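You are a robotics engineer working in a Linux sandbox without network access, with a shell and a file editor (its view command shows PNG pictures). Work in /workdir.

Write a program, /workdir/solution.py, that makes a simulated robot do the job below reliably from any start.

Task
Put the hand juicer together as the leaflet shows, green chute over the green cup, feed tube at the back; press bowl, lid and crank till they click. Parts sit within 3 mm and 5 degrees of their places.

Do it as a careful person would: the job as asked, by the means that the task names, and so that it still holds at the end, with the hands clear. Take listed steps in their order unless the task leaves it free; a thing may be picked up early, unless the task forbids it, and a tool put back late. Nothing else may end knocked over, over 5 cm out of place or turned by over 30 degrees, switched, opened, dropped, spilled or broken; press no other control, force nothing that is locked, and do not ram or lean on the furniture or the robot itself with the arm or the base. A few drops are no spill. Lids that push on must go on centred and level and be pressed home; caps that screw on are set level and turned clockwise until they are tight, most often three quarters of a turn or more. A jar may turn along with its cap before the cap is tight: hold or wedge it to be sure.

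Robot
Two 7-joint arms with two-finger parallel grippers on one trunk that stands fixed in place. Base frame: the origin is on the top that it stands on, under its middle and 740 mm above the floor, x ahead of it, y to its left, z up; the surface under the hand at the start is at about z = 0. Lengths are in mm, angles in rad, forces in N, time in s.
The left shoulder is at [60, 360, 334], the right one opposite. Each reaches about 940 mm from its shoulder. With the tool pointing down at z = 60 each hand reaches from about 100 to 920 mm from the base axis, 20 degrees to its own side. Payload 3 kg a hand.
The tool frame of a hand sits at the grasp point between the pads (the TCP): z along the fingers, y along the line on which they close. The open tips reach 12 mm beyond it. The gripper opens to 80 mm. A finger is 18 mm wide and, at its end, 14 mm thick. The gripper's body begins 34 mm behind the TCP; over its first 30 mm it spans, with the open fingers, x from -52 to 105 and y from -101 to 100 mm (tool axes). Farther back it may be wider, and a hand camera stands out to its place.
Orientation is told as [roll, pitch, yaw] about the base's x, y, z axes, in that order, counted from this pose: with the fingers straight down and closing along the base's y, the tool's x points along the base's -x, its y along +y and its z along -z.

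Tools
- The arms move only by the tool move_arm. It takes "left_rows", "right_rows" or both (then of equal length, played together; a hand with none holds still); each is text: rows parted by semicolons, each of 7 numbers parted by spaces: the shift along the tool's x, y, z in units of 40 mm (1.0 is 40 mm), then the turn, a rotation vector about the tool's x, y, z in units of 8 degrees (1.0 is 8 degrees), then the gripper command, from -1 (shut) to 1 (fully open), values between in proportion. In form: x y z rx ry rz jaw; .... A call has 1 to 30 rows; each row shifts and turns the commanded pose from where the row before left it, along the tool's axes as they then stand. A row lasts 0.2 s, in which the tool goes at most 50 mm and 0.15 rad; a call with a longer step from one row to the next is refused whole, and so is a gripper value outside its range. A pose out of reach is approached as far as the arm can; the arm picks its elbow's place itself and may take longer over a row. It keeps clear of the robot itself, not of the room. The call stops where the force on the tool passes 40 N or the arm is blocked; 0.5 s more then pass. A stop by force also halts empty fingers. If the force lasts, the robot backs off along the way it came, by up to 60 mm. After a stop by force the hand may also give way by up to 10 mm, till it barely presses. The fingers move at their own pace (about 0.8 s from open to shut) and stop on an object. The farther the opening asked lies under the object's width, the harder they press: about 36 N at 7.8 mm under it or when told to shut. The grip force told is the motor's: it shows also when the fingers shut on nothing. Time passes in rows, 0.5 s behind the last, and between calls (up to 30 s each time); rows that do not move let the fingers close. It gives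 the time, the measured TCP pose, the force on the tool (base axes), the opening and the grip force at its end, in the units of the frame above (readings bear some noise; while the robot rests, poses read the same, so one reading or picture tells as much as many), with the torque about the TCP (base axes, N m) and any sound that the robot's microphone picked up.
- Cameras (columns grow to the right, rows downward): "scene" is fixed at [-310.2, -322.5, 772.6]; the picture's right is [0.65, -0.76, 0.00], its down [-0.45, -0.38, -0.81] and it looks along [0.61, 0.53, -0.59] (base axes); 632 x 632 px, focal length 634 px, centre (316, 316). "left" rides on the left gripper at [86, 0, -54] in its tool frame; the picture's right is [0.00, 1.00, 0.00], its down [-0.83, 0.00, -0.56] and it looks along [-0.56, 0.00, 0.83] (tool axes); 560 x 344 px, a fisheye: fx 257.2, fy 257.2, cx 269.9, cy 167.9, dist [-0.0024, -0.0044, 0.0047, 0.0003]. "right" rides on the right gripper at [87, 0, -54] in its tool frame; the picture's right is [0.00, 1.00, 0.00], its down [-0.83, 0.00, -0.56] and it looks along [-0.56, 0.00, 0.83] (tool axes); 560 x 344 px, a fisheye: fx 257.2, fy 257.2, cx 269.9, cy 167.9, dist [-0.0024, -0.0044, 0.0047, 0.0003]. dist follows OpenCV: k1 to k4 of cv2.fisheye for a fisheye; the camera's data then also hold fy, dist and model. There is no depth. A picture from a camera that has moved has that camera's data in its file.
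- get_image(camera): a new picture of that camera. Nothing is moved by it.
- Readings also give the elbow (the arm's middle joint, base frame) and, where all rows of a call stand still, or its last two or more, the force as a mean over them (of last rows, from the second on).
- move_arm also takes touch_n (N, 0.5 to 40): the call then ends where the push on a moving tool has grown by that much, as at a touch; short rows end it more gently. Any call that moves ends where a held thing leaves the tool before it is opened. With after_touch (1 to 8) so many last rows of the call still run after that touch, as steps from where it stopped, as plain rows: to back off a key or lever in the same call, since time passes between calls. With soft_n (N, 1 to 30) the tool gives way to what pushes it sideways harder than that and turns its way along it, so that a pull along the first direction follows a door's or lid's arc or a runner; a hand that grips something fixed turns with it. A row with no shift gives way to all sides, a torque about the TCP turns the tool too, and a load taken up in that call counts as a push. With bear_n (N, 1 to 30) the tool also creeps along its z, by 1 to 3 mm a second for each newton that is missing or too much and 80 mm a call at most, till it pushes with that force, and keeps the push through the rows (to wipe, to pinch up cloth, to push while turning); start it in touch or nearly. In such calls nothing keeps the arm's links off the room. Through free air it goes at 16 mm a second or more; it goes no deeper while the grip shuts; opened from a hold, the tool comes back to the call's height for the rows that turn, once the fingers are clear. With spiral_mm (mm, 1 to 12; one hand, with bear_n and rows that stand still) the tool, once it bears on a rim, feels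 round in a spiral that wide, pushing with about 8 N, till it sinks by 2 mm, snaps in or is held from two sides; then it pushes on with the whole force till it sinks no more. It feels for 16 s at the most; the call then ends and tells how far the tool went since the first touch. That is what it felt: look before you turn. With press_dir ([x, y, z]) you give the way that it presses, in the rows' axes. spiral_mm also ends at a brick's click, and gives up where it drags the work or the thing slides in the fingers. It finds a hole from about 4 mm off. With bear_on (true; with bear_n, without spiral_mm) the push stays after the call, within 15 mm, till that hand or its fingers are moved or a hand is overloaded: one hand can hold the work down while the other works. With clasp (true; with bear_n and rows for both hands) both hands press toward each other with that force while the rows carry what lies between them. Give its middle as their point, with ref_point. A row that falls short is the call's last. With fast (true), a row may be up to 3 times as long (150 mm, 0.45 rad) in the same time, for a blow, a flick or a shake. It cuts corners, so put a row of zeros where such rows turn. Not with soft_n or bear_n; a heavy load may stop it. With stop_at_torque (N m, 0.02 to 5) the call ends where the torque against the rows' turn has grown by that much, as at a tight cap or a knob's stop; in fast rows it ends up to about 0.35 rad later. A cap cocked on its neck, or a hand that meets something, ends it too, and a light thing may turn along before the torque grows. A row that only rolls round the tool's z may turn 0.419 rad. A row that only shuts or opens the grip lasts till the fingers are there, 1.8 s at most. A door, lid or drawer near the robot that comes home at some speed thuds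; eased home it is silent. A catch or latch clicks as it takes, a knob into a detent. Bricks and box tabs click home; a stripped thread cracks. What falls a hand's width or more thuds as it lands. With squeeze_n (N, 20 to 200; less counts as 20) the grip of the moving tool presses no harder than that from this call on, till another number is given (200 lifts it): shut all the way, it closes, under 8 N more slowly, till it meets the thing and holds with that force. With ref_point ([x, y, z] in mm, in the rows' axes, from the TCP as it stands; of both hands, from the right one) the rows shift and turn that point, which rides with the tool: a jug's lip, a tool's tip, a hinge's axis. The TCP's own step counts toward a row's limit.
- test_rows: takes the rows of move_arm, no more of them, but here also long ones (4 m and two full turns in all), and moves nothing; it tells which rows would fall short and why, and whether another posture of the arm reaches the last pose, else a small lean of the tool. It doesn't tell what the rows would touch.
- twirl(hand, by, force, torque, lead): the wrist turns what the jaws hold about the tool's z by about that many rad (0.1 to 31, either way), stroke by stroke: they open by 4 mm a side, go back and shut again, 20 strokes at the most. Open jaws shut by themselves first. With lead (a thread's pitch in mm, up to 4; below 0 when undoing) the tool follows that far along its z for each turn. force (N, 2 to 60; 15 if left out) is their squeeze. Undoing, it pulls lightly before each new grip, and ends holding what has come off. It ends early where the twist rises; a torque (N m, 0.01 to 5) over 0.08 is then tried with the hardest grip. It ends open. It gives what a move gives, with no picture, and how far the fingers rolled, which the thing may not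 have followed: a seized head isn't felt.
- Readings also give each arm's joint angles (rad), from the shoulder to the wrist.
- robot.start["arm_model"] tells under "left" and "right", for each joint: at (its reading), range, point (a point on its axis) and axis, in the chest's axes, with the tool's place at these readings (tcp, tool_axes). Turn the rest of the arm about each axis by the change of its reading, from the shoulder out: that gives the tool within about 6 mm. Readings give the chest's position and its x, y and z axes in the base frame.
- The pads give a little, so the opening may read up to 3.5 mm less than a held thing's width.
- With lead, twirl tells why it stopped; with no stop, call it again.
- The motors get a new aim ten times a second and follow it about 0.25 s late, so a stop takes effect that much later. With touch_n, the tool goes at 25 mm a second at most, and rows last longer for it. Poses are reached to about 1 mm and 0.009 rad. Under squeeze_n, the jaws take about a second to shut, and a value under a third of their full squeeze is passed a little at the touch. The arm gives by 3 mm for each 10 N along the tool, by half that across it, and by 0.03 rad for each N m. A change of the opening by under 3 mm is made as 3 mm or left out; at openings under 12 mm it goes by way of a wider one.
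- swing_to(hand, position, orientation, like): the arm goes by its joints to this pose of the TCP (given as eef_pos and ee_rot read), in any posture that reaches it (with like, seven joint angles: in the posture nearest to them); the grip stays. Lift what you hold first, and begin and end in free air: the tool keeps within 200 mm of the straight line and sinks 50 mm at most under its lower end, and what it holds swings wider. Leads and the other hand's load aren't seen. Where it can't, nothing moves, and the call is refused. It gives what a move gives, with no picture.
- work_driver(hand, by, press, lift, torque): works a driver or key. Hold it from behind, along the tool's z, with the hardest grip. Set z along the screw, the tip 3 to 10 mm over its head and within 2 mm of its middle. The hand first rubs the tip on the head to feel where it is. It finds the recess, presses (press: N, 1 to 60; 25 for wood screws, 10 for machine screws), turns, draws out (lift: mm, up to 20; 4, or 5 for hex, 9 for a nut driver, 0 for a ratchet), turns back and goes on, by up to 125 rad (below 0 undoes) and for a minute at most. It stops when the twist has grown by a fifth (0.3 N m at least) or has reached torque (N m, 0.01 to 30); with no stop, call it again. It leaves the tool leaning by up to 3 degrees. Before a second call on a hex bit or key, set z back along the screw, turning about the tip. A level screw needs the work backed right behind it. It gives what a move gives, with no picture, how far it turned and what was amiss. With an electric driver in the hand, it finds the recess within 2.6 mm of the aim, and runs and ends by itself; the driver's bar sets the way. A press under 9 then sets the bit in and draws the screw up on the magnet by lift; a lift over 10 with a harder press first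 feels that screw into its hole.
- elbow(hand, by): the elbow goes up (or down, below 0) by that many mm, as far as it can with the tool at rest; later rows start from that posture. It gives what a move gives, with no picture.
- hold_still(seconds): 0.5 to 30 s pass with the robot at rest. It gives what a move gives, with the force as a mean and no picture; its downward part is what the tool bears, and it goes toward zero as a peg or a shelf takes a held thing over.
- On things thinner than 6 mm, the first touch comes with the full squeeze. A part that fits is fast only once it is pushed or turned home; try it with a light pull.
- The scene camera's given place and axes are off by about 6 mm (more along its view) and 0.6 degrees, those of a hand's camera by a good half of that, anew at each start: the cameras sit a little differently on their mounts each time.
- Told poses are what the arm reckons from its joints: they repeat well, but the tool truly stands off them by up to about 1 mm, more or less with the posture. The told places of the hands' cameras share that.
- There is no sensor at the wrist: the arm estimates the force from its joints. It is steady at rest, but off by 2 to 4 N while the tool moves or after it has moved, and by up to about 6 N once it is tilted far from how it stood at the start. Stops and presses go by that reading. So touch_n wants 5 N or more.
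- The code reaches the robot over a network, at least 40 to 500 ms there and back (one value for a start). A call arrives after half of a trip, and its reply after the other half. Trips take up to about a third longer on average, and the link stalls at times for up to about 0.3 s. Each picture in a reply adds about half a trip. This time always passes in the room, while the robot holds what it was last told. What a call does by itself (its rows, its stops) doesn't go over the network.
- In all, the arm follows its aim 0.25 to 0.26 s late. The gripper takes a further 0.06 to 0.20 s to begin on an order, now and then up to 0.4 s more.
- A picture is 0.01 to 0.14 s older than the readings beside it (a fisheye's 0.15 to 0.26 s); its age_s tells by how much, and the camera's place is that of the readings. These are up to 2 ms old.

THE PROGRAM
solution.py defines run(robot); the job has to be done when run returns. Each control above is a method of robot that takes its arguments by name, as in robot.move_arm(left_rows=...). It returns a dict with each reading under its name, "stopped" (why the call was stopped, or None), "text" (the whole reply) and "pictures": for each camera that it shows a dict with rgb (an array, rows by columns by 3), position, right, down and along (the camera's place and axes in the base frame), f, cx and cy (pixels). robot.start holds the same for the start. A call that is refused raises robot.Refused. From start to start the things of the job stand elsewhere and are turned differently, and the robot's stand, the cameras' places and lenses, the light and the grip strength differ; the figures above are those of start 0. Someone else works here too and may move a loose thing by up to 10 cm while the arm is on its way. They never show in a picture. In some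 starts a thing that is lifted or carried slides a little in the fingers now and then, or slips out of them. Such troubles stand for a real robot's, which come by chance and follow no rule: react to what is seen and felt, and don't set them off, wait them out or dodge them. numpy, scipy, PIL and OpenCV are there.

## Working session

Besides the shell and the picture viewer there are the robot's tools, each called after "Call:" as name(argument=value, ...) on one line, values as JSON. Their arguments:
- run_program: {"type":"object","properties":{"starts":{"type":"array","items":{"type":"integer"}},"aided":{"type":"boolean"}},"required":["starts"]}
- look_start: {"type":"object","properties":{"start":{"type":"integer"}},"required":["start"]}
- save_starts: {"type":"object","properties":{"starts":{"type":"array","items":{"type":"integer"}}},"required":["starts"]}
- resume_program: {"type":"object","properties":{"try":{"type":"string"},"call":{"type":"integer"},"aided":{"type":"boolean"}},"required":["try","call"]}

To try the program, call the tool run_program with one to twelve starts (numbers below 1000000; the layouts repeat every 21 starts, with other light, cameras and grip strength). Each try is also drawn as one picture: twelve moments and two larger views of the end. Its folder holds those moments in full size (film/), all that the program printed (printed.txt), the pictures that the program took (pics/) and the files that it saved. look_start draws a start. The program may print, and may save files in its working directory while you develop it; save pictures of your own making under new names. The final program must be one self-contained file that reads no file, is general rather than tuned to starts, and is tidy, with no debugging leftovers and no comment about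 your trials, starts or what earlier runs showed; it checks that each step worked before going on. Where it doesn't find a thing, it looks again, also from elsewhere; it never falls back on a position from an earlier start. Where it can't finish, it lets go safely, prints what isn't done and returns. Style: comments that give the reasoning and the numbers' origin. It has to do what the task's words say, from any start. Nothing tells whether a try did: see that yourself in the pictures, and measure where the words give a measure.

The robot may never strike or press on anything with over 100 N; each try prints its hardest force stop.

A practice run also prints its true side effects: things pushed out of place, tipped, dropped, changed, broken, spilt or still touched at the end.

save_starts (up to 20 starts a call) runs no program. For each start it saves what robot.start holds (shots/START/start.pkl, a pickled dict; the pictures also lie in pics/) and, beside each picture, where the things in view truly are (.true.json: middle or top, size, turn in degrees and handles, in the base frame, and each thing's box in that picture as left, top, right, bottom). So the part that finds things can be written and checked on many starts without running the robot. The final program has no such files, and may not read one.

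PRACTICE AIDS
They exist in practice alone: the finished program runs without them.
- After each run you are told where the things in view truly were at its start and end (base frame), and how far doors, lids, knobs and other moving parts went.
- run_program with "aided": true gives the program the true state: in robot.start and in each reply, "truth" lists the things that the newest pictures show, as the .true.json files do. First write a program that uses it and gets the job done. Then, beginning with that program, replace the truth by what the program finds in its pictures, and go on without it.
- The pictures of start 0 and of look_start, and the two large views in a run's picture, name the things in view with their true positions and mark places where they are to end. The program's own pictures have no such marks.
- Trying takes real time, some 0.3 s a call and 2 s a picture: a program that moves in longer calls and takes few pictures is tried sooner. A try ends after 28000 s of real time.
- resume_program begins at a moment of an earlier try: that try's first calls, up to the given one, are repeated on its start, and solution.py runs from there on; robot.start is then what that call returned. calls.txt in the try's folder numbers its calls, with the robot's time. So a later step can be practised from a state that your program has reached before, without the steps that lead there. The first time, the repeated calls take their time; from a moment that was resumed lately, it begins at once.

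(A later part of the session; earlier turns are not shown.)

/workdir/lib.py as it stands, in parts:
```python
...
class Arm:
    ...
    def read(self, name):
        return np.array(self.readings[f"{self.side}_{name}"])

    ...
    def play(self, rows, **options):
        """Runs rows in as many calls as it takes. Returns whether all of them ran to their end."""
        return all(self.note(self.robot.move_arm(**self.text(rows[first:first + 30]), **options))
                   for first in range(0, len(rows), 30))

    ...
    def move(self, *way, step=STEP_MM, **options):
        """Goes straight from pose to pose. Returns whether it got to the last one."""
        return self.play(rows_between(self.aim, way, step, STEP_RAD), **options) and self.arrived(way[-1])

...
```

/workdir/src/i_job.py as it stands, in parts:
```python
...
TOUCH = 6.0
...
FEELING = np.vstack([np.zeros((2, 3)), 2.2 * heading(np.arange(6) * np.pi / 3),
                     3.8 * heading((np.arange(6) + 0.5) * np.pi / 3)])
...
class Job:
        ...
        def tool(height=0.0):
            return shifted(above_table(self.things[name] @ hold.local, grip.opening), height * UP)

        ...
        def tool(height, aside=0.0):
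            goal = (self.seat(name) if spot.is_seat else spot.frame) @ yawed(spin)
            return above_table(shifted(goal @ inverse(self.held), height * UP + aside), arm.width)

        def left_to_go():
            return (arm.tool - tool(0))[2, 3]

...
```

Call:
resume_program(try="049_start241", call=169, aided=true)

```text
start 241: the program ran to its end; ended at 425 s after 92 calls; force stops 0; side effects: none; picture: runs/051_start241/film.png
truly, at the start (base frame, mm): juicer stand middle [331.0, 315.0, 58.0], turned -100.0 degrees; clear juice cup middle [372.0, 123.0, 26.0], turned -93.0 degrees; green pulp cup middle [354.0, 0.0, 26.0], turned 165.0 degrees; pip sieve middle [197.0, 33.0, 9.0], turned -20.0 degrees; orange sealing ring middle [458.0, 327.0, 20.0], turned -88.0 degrees; green wiper cage middle [118.0, 476.0, 26.0], turned -78.0 degrees; steel strainer middle [137.0, 206.0, 31.0], turned -169.0 degrees; brown auger middle [258.0, 110.0, 48.0], turned -16.0 degrees; white thrust washer middle [461.0, 253.0, 20.0], turned -88.0 degrees; green pusher middle [592.0, -29.0, 16.0], turned 72.0 degrees; juicing bowl middle [477.0, 514.0, 23.0], turned -85.0 degrees; juicer lid middle [346.0, 540.0, 26.0], turned 4.0 degrees; crank middle [464.0, 141.0, 39.0], turned -88.0 degrees; leaflet middle [642.0, -350.0, 133.0], turned -90.0 degrees; swivel spout middle [473.0, -389.0, 45.0], turned 180.0 degrees; grey spout rest middle [473.0, -380.0, 23.0], turned -90.0 degrees
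truly, at the end (base frame, mm): juicer stand middle [331.0, 315.0, 58.0], turned -100.0 degrees; clear juice cup middle [316.0, 231.0, 38.0], turned -43.0 degrees; green pulp cup middle [345.0, 400.0, 38.0], turned -26.0 degrees; pip sieve middle [316.0, 231.0, 63.0], turned -1.0 degrees; orange sealing ring middle [330.0, 315.0, 84.0], turned -149.0 degrees; green wiper cage middle [118.0, 476.0, 26.0], turned -78.0 degrees; steel strainer middle [137.0, 206.0, 31.0], turned -169.0 degrees; brown auger middle [258.0, 110.0, 48.0], turned -16.0 degrees; white thrust washer middle [461.0, 253.0, 20.0], turned -88.0 degrees; green pusher middle [592.0, -29.0, 16.0], turned 72.0 degrees; juicing bowl middle [477.0, 514.0, 23.0], turned -85.0 degrees; juicer lid middle [346.0, 540.0, 26.0], turned 4.0 degrees; crank middle [464.0, 141.0, 39.0], turned -88.0 degrees; swivel spout middle [473.0, -389.0, 45.0], turned 180.0 degrees; leaflet middle [642.0, -350.0, 133.0], turned -90.0 degrees
Trying again, as the ring doesn't seem to sit in its place.
Trying again, as the ring lies otherwise than it seemed.
```

```bash
cd /workdir && ls runs | tail -8 && cat tmp/wrapper.py && grep -n -i -E "wiggle|ring|seem" runs/051_start241/log.txt | head -40
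```

```text
049_start240
049_start241
049_start242
049_start243
049_start244
049_start245
050_start239
051_start241
import sys; sys.path.insert(0,'/workdir')
import devjob
def run(robot): devjob.run(robot)
1:== ring call 170 t316 real 205
2:  plan ring right grip 0 cost 1.7 lean 0.00 0.00 to 331 317 82
3:    sight confirm ring [0] merit 0.57 score 0.83 at 457.3 327.9 19.1 step -0.5 0.8 -2.9 err -0.7 0.9 1.0
5:    sight confirm ring [0, 1] merit 0.53 score 0.78 at 457.3 327.7 19.3 step 0.0 -0.2 0.2 err -0.7 0.7 1.2
18:  !! the ring doesn't seem to sit in its place
19:== ring call 196 t350 real 244
20:  plan ring right grip 0 cost 1.6 lean 0.00 0.01 to 330 316 82
21:    sight confirm ring [4] merit 0.10 score 0.27 at 331.9 310.6 91.5 step 0.3 -0.5 -0.3 err 1.9 -5.4 -0.6
22:  refind ring [4] True 330 316 92 tilt 0.4 err 0.0 0.9 -0.1 m0.37/0.55 2s
23:    sight confirm ring [4] merit 0.37 score 0.56 at 330.2 315.6 93.1 step 0.1 -0.5 1.0 err 0.1 0.4 0.9
24:  !! the ring lies otherwise than it seemed
25:== ring call 204 t359 real 255
26:  plan ring right grip 0 cost 2.7 lean 0.17 0.31 to 330 316 82
28:    sight confirm ring [5, 6] merit 0.38 score 0.52 at 329.4 314.7 95.2 step -0.8 -0.9 2.0 err -0.7 -0.5 2.9
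30:    sight confirm ring [5, 6, 7] merit 0.35 score 0.51 at 329.6 314.7 94.8 step 0.2 -0.0 -0.3 err -0.6 -0.6 2.6
```

```bash
cd /workdir && grep -n "def put" src/*.py && wc -l src/*.py && cat sm.py devjob.py
```

```text
src/h_plan.py:202:    def put_off(self, by):
src/i_job.py:623:    def put(self, last):
src/i_job.py:665:    def put_down(self):
   121 src/a_head.py
   218 src/b_shapes.py
    76 src/c_models.py
   313 src/d_view.py
   189 src/e_find.py
   192 src/f_arm.py
   193 src/g_room.py
   317 src/h_plan.py
   865 src/i_job.py
  2484 total
"""sm.py run... : compact summary of log.txt"""
import sys,re,glob
for d in [d for r in sys.argv[1:] for d in sorted(glob.glob('/workdir/runs/%03d_start%s'%(int(r.split(':')[0]),(r+':*').split(':')[1])))]:
    out=[]; cur=d[14:]+':'; hand=[]
    for l in open(d+'/log.txt'):
        l=l.strip(); w=l.split()
        if not l: continue
        if l.startswith('=='): out.append(cur); m=re.match(r'== (.*) call (\d+)',l); cur='%s#%s'%(m[1][:7],m[2])
        elif l.startswith('found'):
            e=[abs(float(x)) for x in l.split('err')[1].split()[:2]] if 'err' in l else [0]
            if max(e)>4: cur+=' '+l
        elif l.startswith('plan'):
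            m=re.match(r'plan (.*) (left|right) grip (\w+) cost (\S+) lean (\S+) (\S+) to (.*)',l)
            if m[3]!='press': cur+=' %s%s%s %.1f/%.1f'%('' if cur.startswith(m[1][:7]) else '['+m[1]+' to '+m[7]+']',m[2][0].upper(),m[3].strip('0'),float(m[5]),float(m[6]))
        elif l.startswith('sight'):
            m=float(l.split('merit')[1].split()[0])
            if m<0.36: cur+=' m%s%.2f(v%s)'%(w[2][:4] if 'neigh' in l else '',m,re.search(r'(\d+)\]',l)[1])
        elif l.startswith('fit in_hand'):
            hand.append((float(w[4]),l.split('step')[1].strip(),w[2]))
        elif l.startswith('held'):
            b=max(hand); e=[float(x) for x in w[2:5]] if len(w)>5 and w[1]=='err' else [0]
            if b[0]>hand[0][0]+0.08: cur+=' SLID%s(%.2f>%.2f #%d)'%(b[2],hand[0][0],b[0],hand.index(b))
            elif hand[0][0]<0.5: cur+=' hand%s%.2f'%(hand[0][2],hand[0][0])
            if max(map(abs,e))>3.5: cur+=' HERR%s'%e
            hand=[]
        elif l.startswith('fit'):
            s=float(l.split('score')[1].split()[0])
            tag=' %s%s'%(w[1][:4],w[2])
            if (s<0.5 or (w[1]=='calibrate' and s<0.8)) and tag not in cur: cur+=tag+'%.2f'%s
        elif l.startswith('TRUE'):
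            v=[float(x.lstrip('y')) for x in l.split('stand')[0].split()[2:]]
            if max(map(abs,v[:2]))>1.6 or (len(v)>3 and abs(v[3])>1.5): cur+=' MISS%s'%v
        elif l.startswith('!!'): cur+=' !!'+l[3:]
        elif l.startswith('#'):
            if 'test:' in l: cur+=' t'
            elif 'spiral' in l: cur+=' spiral'+w[0]
            elif 'snap' in l: cur+=' snap'
            elif 'TOUCH' not in l and ('stopped' in l or not l.endswith('  []')): cur+=' <%s %s>'%(w[0],l.split(' w ')[1][:140])
        elif l.startswith('held'): pass
        elif l.startswith('refind'): cur+=' {'+l+'}'
        else: cur+=' {'+l[:110]+'}'
    t=' | '.join(out+[cur]); t=re.sub(r'( t){4,}',lambda m:' t*%d'%(len(m[0])//2),t); t=re.sub(r'( \{no plan\}){3,}',lambda m:' np*%d'%(len(m[0])//10),t)
    t=t.replace('(the readings are from after the stop)','').replace('the force on the tool passed its limit at','FORCE').replace('it found no way there; nothing moved','').replace(' approached as far as the arm can','')
    print(t)
"""dev wrapper: logs, saves views and state"""
import sys,pickle,time,os,traceback
sys.path.insert(0,'/workdir')
import lib
from lib import *
from data import NAMES
LOG=open('log.txt','a')
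def log(*a): print(*a,file=LOG,flush=True)
f1=lambda a,n=1: ' '.join('%.*f'%(n,x) for x in np.ravel(a))
class Spy:
    def __init__(s,robot,n=0): s.r=robot; s.n=n; s.start=robot.start; s.Refused=robot.Refused; s.truth={NAMES.get(t['name'],t['name']):t for t in robot.start.get('truth') or []}; s.pics=0; s.swings=0; s.clock=0
    def __getattr__(s,k):
        if k.startswith('__'): raise AttributeError(k)
        def call(**kw):
            s.n+=1
            try: r=getattr(s.r,k)(**kw)
            except s.Refused as e:
                log('      REFUSED #%d'%s.n,k,f1(kw.get('position',[]),0),str(e)[:100]); raise
            s.clock=r.get('clock',s.clock)
            for t in r.get('truth') or []: s.truth[NAMES.get(t['name'],t['name'])]=t
            if k=='move_arm':
                h='left' if 'left_rows' in kw else 'right'; o={a:b for a,b in kw.items() if not a.endswith('rows') and a!='press_dir'}
                if o or r['stopped'] or 'heard' in r or any('leant' in a or 'of reach' in a for a in r): log('      #%d t%.0f'%(s.n,s.clock),h[0],o,'pos',f1(r[h+'_eef_pos']),'F',f1(r[h+'_ft_force']),'w %.1f'%r[h+'_width'],(r['stopped'] or '').replace('the force on the tool changed by as much as was asked','TOUCH').split('; the comm')[0][:150],r.get('heard',''),[a for a in r if 'reach' in a or 'leant' in a or 'spiral' in a or 'sank' in a])
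            if k=='swing_to':
                h=kw['hand']; q=np.array(r[h+'_joint angles']); dq=np.abs(q-kw['like']).max(); s.swings+=1
                if r['stopped'] or dq>0.35 or 'heard' in r: log('      #%d t%.0f swing'%(s.n,s.clock),h[0],f1(kw['position'],0),'dq %.2f'%dq,'w %.1f'%r[h+'_width'],(r['stopped'] or '')[:120],r.get('heard',''),'swung')
            if k=='test_rows' and any('fall short' in a for a in r): log('      #%d test:'%s.n,r['text'][:200].replace('\n',' / '))
            return r
        return call
def true_frame(spy,n):
    t=spy.truth.get(n)
    if not t: return None
    s=SHAPES[n]; f=yawed(np.radians(t['yaw']),t['centre'])
    return shifted(f,-f[:3,:3]@(s.middle if n in('bowl','crank') else s.middle*(0,0,1)))
def err(spy,n,frame):
    T=true_frame(spy,n)
    if T is None: return ''
    if n=='crank' or tilt_of(frame)>0.3: return 'err '+f1(apply(frame,SHAPES[n].middle)-spy.truth[n]['centre'])
    return 'err '+f1((frame-T)[:3,3])+(' y%.1f'%np.degrees(wrap(yaw_of(frame)-yaw_of(T))) if n in CORES else '')
SPY=[None]; JOB=[None]; VIEWS=[]; LAST=[0,0]; DROP={}; KNOCK={}; FAKE={}
_look=Arm.look
def look(arm):
    v=_look(arm); k=len(VIEWS); v.id=k; VIEWS.append(1)
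    pickle.dump(dict(picture={a:b for a,b in v.picture.items()},width=v.width,side=arm.side,fix=arm.mount.fix,cast=arm.mount.cast,told=arm.mount.told,things=dict(JOB[0].things),truth=dict(SPY[0].truth)),open('v%03d.pkl'%k,'wb'))
    return v
Arm.look=look
_Fit=Fit.__init__
def fit_init(s,views,shape,frame,sigmas,axes=None,others=(),carried=False):
    _Fit(s,views,shape,frame,sigmas,axes,others,carried)
    ax=frame if axes is None else axes; m=inverse(ax)@s.frame@inverse(frame)@ax; s.step=np.r_[m[:3,3],rotvec(m)]
    who=sys._getframe(1).f_code.co_name
    if who in('<listcomp>','<genexpr>'): who=sys._getframe(2).f_code.co_name
    if who not in('sighting','fit_near') or sys._getframe(2).f_code.co_name=='locate_juicer' or sys._getframe(3).f_code.co_name=='locate_juicer': log('    fit',who,[getattr(v,'id','') for v in views],'score %.2f shown %.2f'%(s.score,s.shown),'step',f1(s.step[:3]),'/',f1(np.degrees(s.step[3:])))
Fit.__init__=fit_init
_sight=lib.sighting
def sight(views,name,frame,*a,**k):
    f=_sight(views,name,frame,*a,**k); LAST[1]=f.score if f.merit>LAST[0] else LAST[1]; LAST[0]=max(LAST[0],f.merit)
    who=sys._getframe(1).f_code.co_name
    if len(views)<4 and who not in('find','<listcomp>') and (who!='mind_neighbours' or f.merit<0.2): log('    sight',sys._getframe(1).f_code.co_name,name,[v.id for v in views],'merit %.2f score %.2f'%(f.merit,f.score),'at',f1(f.frame[:3,3]),'step',f1(f.step[:3]),err(SPY[0],name,f.frame))
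    return f
lib.sighting=sight
class DevJob(Job):
    def save(s,tag):
        spy=SPY[0]
        for a in s.arms: a.robot=None
        R=s.arms[0].readings; R.pop('pictures',None)
        pl=s.room.places; s.room.places=None; s.held=None
        pickle.dump((s,spy.n,spy.truth),open('state_%s.pkl'%tag.replace(' ','_'),'wb')); s.room.places=pl
        for a in s.arms: a.robot=spy
    def begin(s):
        super().begin()
        for n in SHAPES: log('  found',n,f1(s.things[n][:3,3],0),err(SPY[0],n,s.things[n]))
    def clear_the_way(s):
        log('== clear call %d t%.0f real %.0f'%(SPY[0].n,SPY[0].clock,time.time()-T0)); s.save('clear%d'%SPY[0].n); return super().clear_the_way()
    def find(s,name,views,places,*a):
        t=time.time(); LAST[0]=0; r=super().find(name,views,places,*a)
        if len(views)<16 or len(VIEWS)>18: log('  refind',name,[v.id for v in views][-2:],r,*([f1(s.things[name][:3,3],0),'tilt %.1f'%tilt_of(s.things[name]),err(SPY[0],name,s.things[name]),'m%.2f/%.2f'%tuple(LAST)] if r else []),'%.0fs'%(time.time()-t))
        LAST[0]=0
        return r
    def put(s,last):
        if DROP.get(last.name) and last.spot.is_seat:
            a=last.arm; turn,h=DROP[last.name].pop(0); log('  DROPPING',last.name)
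            a.move(shifted(a.aim,h*UP)); a.move(a.aim@pose(turn=turn)); a.grip(80); a.play([[0]*6]*5); a.grip(0)
            raise Setback('dropped on purpose')
        return super().put(last)
    def advance(s,name,*a):
        if name in KNOCK and name not in s.seated: s.knock(*KNOCK.pop(name))
        if name not in s.seated:
            log('== %s call %d t%.0f real %.0f'%(name,SPY[0].n,SPY[0].clock,time.time()-T0)); s.save(name+'' if not os.path.exists('state_%s.pkl'%name.replace(' ','_')) else name+str(SPY[0].n))
        return super().advance(name,*a)
    def knock(s,name,dist,z):
        """pushes a seated part sideways with shut fingers"""
        log('  KNOCKING',name); S=s.things['stand']; best=None
        for a in s.arms:
            for sgn in (1,-1):
                for yaw in (0,np.pi):
                    x=SEATS[name][0]*1.12; T=[S@tool_at((x,sgn*y,z),yaw+(0 if x>0 else np.pi),p) for p in [-0.8 if yaw else 0.8] for y in (55,41-dist)]
                    c=effort(s.room,s.room.widened(s.room.heights()),a,np.array(T[:1]),0)[0]
                    if best is None or c<best[0]: best=(c,a,T)
        c,a,T=best; log('   knock cost',c)
        if c<np.inf: s.use(a); a.opening=0; s.travel(a,T[0]); a.move(T[1],step=10); a.move(T[0]); a.move(shifted(a.aim,100*UP))
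    def inspect(s):
        log('== inspect call %d t%.0f real %.0f'%(SPY[0].n,SPY[0].clock,time.time()-T0)); s.save('inspect%d'%SPY[0].n); return super().inspect()
    def plan(s,*a,**k):
        t=time.time(); c=super().plan(*a,**k)
        if c:
            n=c.first.name; g=GRIPS[n]+FALLEN_GRIPS.get(n,[])
            log('  plan',n,c.first.arm.side,'grip',(str(g.index(c.first.grip))+'relay'*bool(c.passed)) if c.first.grip in g else 'press','cost %.1f'%c.cost,'lean',f1([tilt_of(h.tool@FINGERS_DOWN) for h in (c.first,c.last)],2),'to',f1(c.last.spot.frame[:3,3],0))
        else: log('  no plan')
        return c
    def in_hand(s):
        v=super().in_hand(); log('    held',err(SPY[0],s.hold.name,v.tool@s.held),'stand',err(SPY[0],'stand',s.things['stand'])); return v
    def unpeg(s,before):
        log('  unpeg tilt %.3f blue %.3f'%(np.arcsin(s.things['crank'][2,0]),before.share_of('blue'))); return super().unpeg(before)
    def sits(s,name,*a,**k):
        if FAKE.get(name): FAKE[name]-=1; log('  FAKE not sitting',name,super().sits(name,*a,**k)); s.seated.pop(name,None); return False
        try:
            r=super().sits(name,*a,**k)
            if not r: log('  !! NOT SITTING')
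            return r
        finally:
            A,B=true_frame(SPY[0],'stand'),true_frame(SPY[0],name)
            if A is not None and B is not None: m=inverse(A@pose(SEATS[name]))@B; log('    TRUE miss',f1(m[:3,3]),'y%.1f'%np.degrees(yaw_of(m)) if name in CORES else '','stand',err(SPY[0],'stand',s.things['stand']))
_si=Setback.__init__
def si(s,*a): Exception.__init__(s,*a); log('  !!',*a)
Setback.__init__=si
T0=time.time()
def patch(job):
    for k in ('lost','trusted'): job.__dict__.setdefault(k,set())
    for a in job.arms: a.__dict__.setdefault('clicked',False)
    job.__dict__.setdefault('refuted',[]); job.__dict__.setdefault('headroom',12.0)
    job.__dict__.setdefault('tumbled',{'crank'}); job.__dict__.setdefault('hold',None); job.__dict__.setdefault('shaken',False); job.__dict__.setdefault('cleared',False); job.__dict__.setdefault('strayed',np.eye(4))
    for a in job.arms: a.mount.__dict__.setdefault('cast',np.zeros(3,np.float32))
    job.room.__dict__.setdefault('mats',np.zeros(Room.SIZE,bool))
def run(robot,state=None,clear=False,drop=None,knock=None,fake=None):
    FAKE.update(fake or {}); DROP.update(drop or {}); KNOCK.update(knock or {})
    spy=SPY[0]=Spy(robot)
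    if state:
        job,spy.n,truth=pickle.load(open(state,'rb')); spy.truth={**truth,**spy.truth}; JOB[0]=job
        job.room.places=Room([]).places
        for a in job.arms:
            a.robot=spy; a.readings.update(robot.start); a.aim=a.tool; a.snags=getattr(a,'snags',[])
        job.begin=lambda:None
        if 'state_clear' not in state or 'clear_cup' in state and not clear: job.cleared=True
        patch(job)
        if isinstance(job.seated,list): job.seated={n:pose(SEATS[n]) for n in job.seated}
        DevJob.save=lambda s,t:None
    else: job=JOB[0]=DevJob(spy)
    lib.Job=lambda robot:job
    try: lib.run(spy)
    except Exception: log(traceback.format_exc()); print(traceback.format_exc()[-600:])
    log('end t%.0f real %.0f swings %d'%(spy.clock,time.time()-T0,spy.swings))
```

```bash
cd /workdir && cat runs/051_start241/log.txt | cut -c1-200 | head -50; sed -n 560,720p src/i_job.py
```

```text
== ring call 170 t316 real 205
  plan ring right grip 0 cost 1.7 lean 0.00 0.00 to 331 317 82
    sight confirm ring [0] merit 0.57 score 0.83 at 457.3 327.9 19.1 step -0.5 0.8 -2.9 err -0.7 0.9 1.0
      #179 t327 r {'touch_n': 6.0} pos 458.4 328.3 69.8 F -0.5 0.0 1.4 w 62.6   []
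    sight confirm ring [0, 1] merit 0.53 score 0.78 at 457.3 327.7 19.3 step 0.0 -0.2 0.2 err -0.7 0.7 1.2
      #182 t331 r {'touch_n': 6.0} pos 458.2 327.1 29.3 F -0.8 -1.1 0.8 w 62.6   []
      #183 t332 r {'squeeze_n': 20} pos 458.1 327.1 29.2 F -0.5 -1.0 0.9 w 46.2   []
    fit in_hand [2] score 0.50 shown 0.84 step -0.2 -0.2 0.4 / 0.1 -0.2 -0.0
    fit in_hand [2] score 0.72 shown 0.84 step -1.0 0.2 1.3 / 3.6 0.3 0.0
    held err -0.8 -0.1 1.5 stand err 0.1 2.8 0.1 y179.9
    fit fit_near [2] score 0.60 shown 0.70 step -1.4 0.5 0.0 / -0.3 -0.1 -0.1
      #189 t340 r {'touch_n': 14} pos 330.5 316.7 115.3 F -1.6 -0.6 1.4 w 46.2   []
      #190 t343 r {'touch_n': 14} pos 329.7 318.5 101.5 F -4.6 0.6 8.6 w 45.6   []
    fit fit_near [3] score 0.64 shown 0.85 step 0.2 0.1 0.2 / -0.2 -0.3 0.0
    fit sits [3] score 0.24 shown 0.77 step 0.1 -0.3 1.8 / -0.3 0.6 -0.0
  !! NOT SITTING
    TRUE miss -0.8 -1.2 10.1  stand err -0.7 1.7 0.2 y179.8
  !! the ring doesn't seem to sit in its place
== ring call 196 t350 real 244
  plan ring right grip 0 cost 1.6 lean 0.00 0.01 to 330 316 82
    sight confirm ring [4] merit 0.10 score 0.27 at 331.9 310.6 91.5 step 0.3 -0.5 -0.3 err 1.9 -5.4 -0.6
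  refind ring [4] True 330 316 92 tilt 0.4 err 0.0 0.9 -0.1 m0.37/0.55 2s
    sight confirm ring [4] merit 0.37 score 0.56 at 330.2 315.6 93.1 step 0.1 -0.5 1.0 err 0.1 0.4 0.9
  !! the ring lies otherwise than it seemed
== ring call 204 t359 real 255
  plan ring right grip 0 cost 2.7 lean 0.17 0.31 to 330 316 82
      REFUSED #214 swing_to 329 322 192 it found no way there; nothing moved
    sight confirm ring [5, 6] merit 0.38 score 0.52 at 329.4 314.7 95.2 step -0.8 -0.9 2.0 err -0.7 -0.5 2.9
      #219 t376 r {'touch_n': 6.0} pos 328.5 321.5 144.4 F -0.1 -0.5 1.2 w 63.2   []
    sight confirm ring [5, 6, 7] merit 0.35 score 0.51 at 329.6 314.7 94.8 step 0.2 -0.0 -0.3 err -0.6 -0.6 2.6
      #222 t380 r {'touch_n': 6.0} pos 329.5 321.5 104.0 F 0.0 -0.2 0.0 w 63.2   []
      #223 t382 r {'squeeze_n': 20} pos 329.2 321.6 103.8 F -0.5 -0.6 -0.3 w 45.2   []
    fit in_hand [8] score 0.65 shown 0.83 step -1.2 0.3 -0.1 / 0.0 -0.5 0.0
    fit in_hand [8] score 0.66 shown 0.83 step -1.1 0.3 -0.3 / 0.5 -0.9 0.0
    held err -1.4 -1.0 2.1 stand err -0.7 1.7 0.2 y179.8
    fit fit_near [8] score 0.66 shown 0.70 step -3.2 1.2 0.2 / 0.3 -0.0 -0.0
      #229 t389 r {'touch_n': 14} pos 330.4 315.6 117.0 F -0.4 0.7 -0.1 w 45.2   []
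      #230 t392 r {'touch_n': 14} pos 330.7 315.9 98.8 F -0.1 -0.7 1.8 w 45.2   []
    fit fit_near [9] score 0.67 shown 0.99 step -0.0 0.1 0.0 / 0.4 -0.2 -0.0
    fit sits [9] score 0.85 shown 0.80 step 0.3 0.1 1.6 / 0.2 0.8 0.0
    TRUE miss 0.2 -1.0 0.1  stand err -2.6 -1.2 0.0 y179.8
== inspect call 235 t396 real 288
    fit fit_near [10, 11] score 0.60 shown 1.00 step 1.8 0.0 1.0 / 0.3 -0.4 0.0
    fit fit_near [10, 11] score 0.62 shown 0.86 step -0.5 -0.2 1.9 / 0.4 -0.4 -0.0
    fit sits [10, 11] score 0.71 shown 1.00 step 1.0 -0.2 0.0 / -0.1 -0.1 -0.0
    TRUE miss 171.3 -0.2 0.1  stand err -2.2 -0.1 1.9 y179.8
    fit fit_near [12, 13] score 0.55 shown 0.99 step -0.8 0.3 1.0 / 0.4 0.2 0.2
    fit fit_near [12, 13] score 0.56 shown 0.82 step 0.0 0.0 0.9 / 0.4 0.3 0.1
    fit sits [12, 13] score 0.67 shown 1.00 step -0.3 0.6 -1.2 / -0.1 -0.1 0.0
    TRUE miss -172.1 -1.0 0.1  stand err -2.7 -0.7 0.9 y180.0
        best = Fit([view], shape, self.held, [0.7, 0.3, 0.6, 0.002, 0.01, turns[0]], hold.pivot, carried=True)

        def merit(fit):
            """Edges in the background fit a thin part by chance, the more often the farther it is moved."""
            move = inverse(hold.pivot) @ fit.frame @ inverse(self.held) @ hold.pivot
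            return fit.score - 0.2 * length(rotvec(move)) - 0.006 * length(move[:3, 3])

        # It may have slid, and if that doesn't explain the picture, have swivelled between the pads.
        # A freer fit scores a little more by chance, so it has to win by a margin.
        margin = 0.06
        for swivel in (0, 0.25, -0.25, 0.5, -0.5, 0.8, -0.8):
            if not swivel or best.score < (0.6 if abs(swivel) < 0.8 else POOR_SCORE + 0.05):
                frame = moved_by(self.held, hold.pivot, [0, 0, 0, 0, swivel, 0])
                fit = Fit([view], shape, frame, [4, 0.3, 4, tip, 0.12, turns[1]], hold.pivot, carried=True)
                if merit(fit) > merit(best) + margin:
                    best, margin = fit, 0.02
        self.held = best.frame
        self.hold = hold.swivelled(inverse(self.held))
        view.load = [(shape, view.tool @ self.held)]
        return view

    def hand_over(self, carry):
        """Passes the held part to the other hand."""
        giver, taker, name = carry.first.arm, carry.passed.arm, carry.first.name
        self.travel(giver, carry.offer)
        giver.move(carry.offer)
        self.in_hand()
        frame = giver.aim @ self.held
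        tool, taker.opening = frame @ carry.passed.local, carry.passed.grip.opening
        taken = (self.approach(taker, drawn_back(tool, STANDOFF))
                 and taker.move(drawn_back(tool, STANDOFF), drawn_back(tool, 50), step=15)
                 and taker.move(tool, touch_n=TOUCH) and self.grasp(carry.passed, frame))
        empty, opening = (giver, carry.first.grip.opening) if taken else (taker, taker.opening)
        empty.grip(opening)
        if length((empty.tool - tool)[:3, 3]) < STANDOFF:
            empty.move(drawn_back(empty.aim, STANDOFF), step=15)
        self.use(self.hold.arm)
        if not taken:
            taker.snags += [tool, carry.last.tool]
            raise Setback(f"the {name} didn't pass to the other hand")

    def let_go(self):
        hold, self.hold = self.hold, None
        self.things[hold.name] = hold.arm.tool @ self.held
        hold.arm.grip(hold.grip.opening)
        hold.arm.move(shifted(hold.arm.aim, 70 * UP))

    def sight_goal(self, spot):
        """Looks at the held part and at where it is to go."""
        arm, view = self.hold.arm, self.in_hand()
        if not spot.is_seat or self.locate_juicer([view], self.near("stand", MOVED)):
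            return
        # The part may hide the juicer, or the juicer have been moved out of the picture.
        above = shifted(arm.aim, 70 * UP)
        if not self.step_aside(arm, above, spot.maps, 130):
            arm.move(shifted(above, 60 * UP))
        view = self.in_hand()
        arm.move(shifted(above, (arm.aim - above)[2, 3] * UP))
        if not self.locate_juicer([view], self.near("stand", MOVED)):
            arm.snags.append(shifted(above, -70 * UP))
            self.lost.add("stand")
            raise Setback("the stand isn't where it was")

    def put(self, last):
        """Lowers the held part till it is in the given hold, and lets go once it is down."""
        arm, name, gap, spot = last.arm, last.name, last.grip.gap, last.spot
        spin = 0 if name in CORES else yaw_of(last.local @ self.held)

        def tool(height, aside=0.0):
            goal = (self.seat(name) if spot.is_seat else spot.frame) @ yawed(spin)
            return above_table(shifted(goal @ inverse(self.held), height * UP + aside), arm.width)

        def left_to_go():
            return (arm.tool - tool(0))[2, 3]

        self.travel(arm, tool(spot.entry + 12, spot.detour))
        self.sight_goal(spot)
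        if spot.is_seat and (length((self.seat(name) - spot.frame)[:3, 3]) > 10 or self.hold.pick[0] != last.pick[0]):
            if not (onward := self.plan(self.hold.taken(), self.seat_spot(name))):
                raise Setback(f"the stand has moved, or the {name} in the hand")
            return self.put(onward.last)
        lowest, enough = (gap, THREADED[name]) if spot.is_seat and name in THREADED else (gap - 3.5, gap + 1)
        # Squashed by the jaws, the ring's bore needs a push to pass the shoulder.
        push = 14 if spot.is_seat and name == "ring" else TOUCH
        for tried, aside in enumerate(FEELING if spot.is_seat and not spot.detour.any() else FEELING[:1]):
            # The camera's errors cancel best where the part is close to its seat.
            if tried or left_to_go() > spot.entry + 35:
                straight_up = shifted(arm.aim, (spot.entry + 12 - left_to_go()) * UP)
                arm.move(straight_up if tried else tool(spot.entry + 12, spot.detour))
                self.sight_goal(spot)
            arm.move(tool(spot.entry + 8, aside + spot.detour))
            if spot.detour.any():
                arm.move(tool(spot.entry + 4, spot.detour), tool(spot.entry + 4), touch_n=TOUCH)
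            # A stop takes 0.25 s, so the stretch where the part may meet a rim is gone at 10 mm a second.
            if arm.move(tool(max(spot.entry - 8, lowest), aside), step=2, touch_n=push) and spot.entry - 8 > lowest:
                arm.move(tool(lowest, aside), step=STEP_MM if push == TOUCH else 2, touch_n=push)
            if push != TOUCH and gap + 1.5 < left_to_go() < enough:
                # The ring is threaded but binds, with only 0.6 mm of play. A wiggle frees it.
                arm.move(*(tool(gap, aside + 0.6 * wiggle) for wiggle in FEELING[7:0:-1]))
            # A part that stops a few mm short time after time, or on the bare table, just hangs askew.
            if left_to_go() < max(enough, min(enough + 2 * tried, 8) if spot.is_seat else 8):
                return self.let_go()
        arm.snags.append(tool(0))
        raise Setback(f"the {name} doesn't go down into its place")

    def put_down(self):
        """Frees the hand after a failed carry: the part goes back, or else to an open place."""
        arm, name = self.hold.arm, self.hold.name
        places = self.room.open_places(name, 3)
        frames = [self.things[name], *(frame for place in places for frame in restings(name, place))]
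        for frame in frames:
            arm.grip(0)
            if not self.hold.grip.holds(arm.width):
                break
            spot = self.spot(name, frame, leaving=True)
            if (spot.entry < 12 or frame is frames[0]) and (back := self.plan(self.hold.taken(), spot)):
                with contextlib.suppress(Setback):
                    return self.put(back.last)
        else:
            # It is let down just as it hangs, but not onto the other things.
            for goal in (shifted(arm.aim, place + 20 * UP - arm.aim[:3, 3]) for place in places):
                if arm.reaches([*self.route(arm, goal), goal]) and self.approach(arm, goal):
                    break
            arm.move(shifted(arm.aim, -arm.aim[2, 3] * UP), touch_n=TOUCH)
        self.let_go()
        self.lost.add(name)
        self.tumbled.add(name)
        self.shaken = True

    def carry_out(self, carry):
        name, frame = carry.first.name, carry.first.spot.frame
        view = self.take(carry.first)
        if name == "crank" and tilt_of(frame) < FALLEN and 6 < frame[2, 3] < 30:
            self.unpeg(view)
        if carry.passed:
            self.hand_over(carry)
        self.put(carry.last)

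    def sits(self, name, views, leeway=1.9):
        """Whether pictures show a part in its place on the juicer. Of the 3 mm by which it may be off, some
        are kept for the pictures' errors."""
        shape = SHAPES[name]
        if not self.locate_juicer(views, self.near("stand", MOVED), [(shape, self.things[name])]):
            return False
        seat, turn = self.seat(name), 0.05 if name in CORES else 1e-4
        # A guided part can hardly be off to the side, but it may be stuck too high.
        doubts = [3, 3, 0.7, 0.005, 0.005, turn] if name in UNGUIDED else [0.8, 0.8, 4, 0.02, 0.02, turn]
        fit = Fit(views, shape, seat, doubts, others=self.others(name))
        if fit.score < SURE_SCORE:
            return False
        self.things[name] = fit.frame
        miss = inverse(seat) @ fit.frame
        # Glare makes the small washer look up to 4 mm nearer; if it or the ring is stuck, it is far higher.
        highest = 6 if name in THREADED else 3
        if length(miss[:2, 3]) > leeway or abs(miss[2, 3]) > highest or length(rotvec(miss)) > 0.06:
            return False
        aside = miss[:3, 3] * (1, 1, 0) * (name in UNGUIDED)
        self.seated[name] = yawed(yaw_of(miss), SEATS[name] + aside + PROUD.get(name, 0) * UP)
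        return True

    def press(self, name):
```

```bash
cd /workdir && sed -n 186,197p runs/051_start241/calls.txt | cut -c1-400; grep -n "FEELING\|THREADED" src/*.py | head; grep -n '"ring"' src/*.py
```

```text
186 336.7 s move_arm
187 336.8 s get_image
188 338.0 s move_arm
189 340.2 s move_arm
190 343.0 s move_arm
191 345.0 s move_arm
192 346.6 s move_arm
193 347.6 s move_arm
194 348.4 s move_arm
195 348.5 s get_image
196 349.8 s move_arm
197 350.8 s test_rows
src/i_job.py:26:FEELING = np.vstack([np.zeros((2, 3)), 2.2 * heading(np.arange(6) * np.pi / 3),
src/i_job.py:30:THREADED = {"ring": 12.5, "washer": 18.0}
src/i_job.py:559:        tip = 0.15 if hold.name in THREADED else 0.06 if hold.grip.width < 4 else 0.002
src/i_job.py:641:        lowest, enough = (gap, THREADED[name]) if spot.is_seat and name in THREADED else (gap - 3.5, gap + 1)
src/i_job.py:644:        for tried, aside in enumerate(FEELING if spot.is_seat and not spot.detour.any() else FEELING[:1]):
src/i_job.py:658:                arm.move(*(tool(gap, aside + 0.6 * wiggle) for wiggle in FEELING[7:0:-1]))
src/i_job.py:713:        highest = 6 if name in THREADED else 3
src/c_models.py:36:    "ring": Shape(Tube("orange", 23.8, 0, 3.8, bore=11.6)),
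src/c_models.py:68:    "ring": (0, 0, 82), "bowl": (0, 0, 86), "cage": (0, 0, 90), "strainer": (0, 0, 90), "auger": (0, 0, 98),
src/e_find.py:82:    stances = [(0, core.middle[2]), *{"ring": [(0, 20)], "washer": [(0, 20)],
src/e_find.py:84:    for normal in shape.floors[0] if tumbled and name not in ("ring", "washer") else ():
src/g_room.py:120:        flat = BOARD * (self.covered & ~self.footprint(self.things.keys() - {"ring", "washer", "crank"}, 14))
src/h_plan.py:60:    "ring": [Grip(47, (0, 0, 1.9), reach=3.7, gap=6)],
src/i_job.py:12:SEARCH_ORDER = ["stand", "lid", "bowl", "cage", "strainer", "auger", "green cup", "pusher", "ring", "washer",
src/i_job.py:30:THREADED = {"ring": 12.5, "washer": 18.0}
src/i_job.py:334:        least = POOR_SCORE if name in self.trusted else RING_SCORE if name == "ring" else SURE_SCORE
src/i_job.py:643:        push = 14 if spot.is_seat and name == "ring" else TOUCH
```

```bash
cd /workdir && python3 - <<'E'
p='src/i_job.py'; s=open(p).read()
a='''            if push != TOUCH and gap + 1.5 < left_to_go() < enough:
                # The ring is threaded but binds, with only 0.6 mm of play. A wiggle frees it.
                arm.move(*(tool(gap, aside + 0.6 * wiggle) for wiggle in FEELING[7:0:-1]))
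'''
assert a in s
open(p,'w').write(s.replace(a,''))
E
python3 build.py && awk 'length>120' lib.py; cp tmp/wrapper.py solution.py; python3 -c "import lib"; free -m; df -h /workdir | tail -1
```

```text
               total        used        free      shared  buff/cache   available
Mem:            3984         400        3469          13         361        3583
Swap:              0           0           0
/dev/vda        252G   18G   64G  22% /
```

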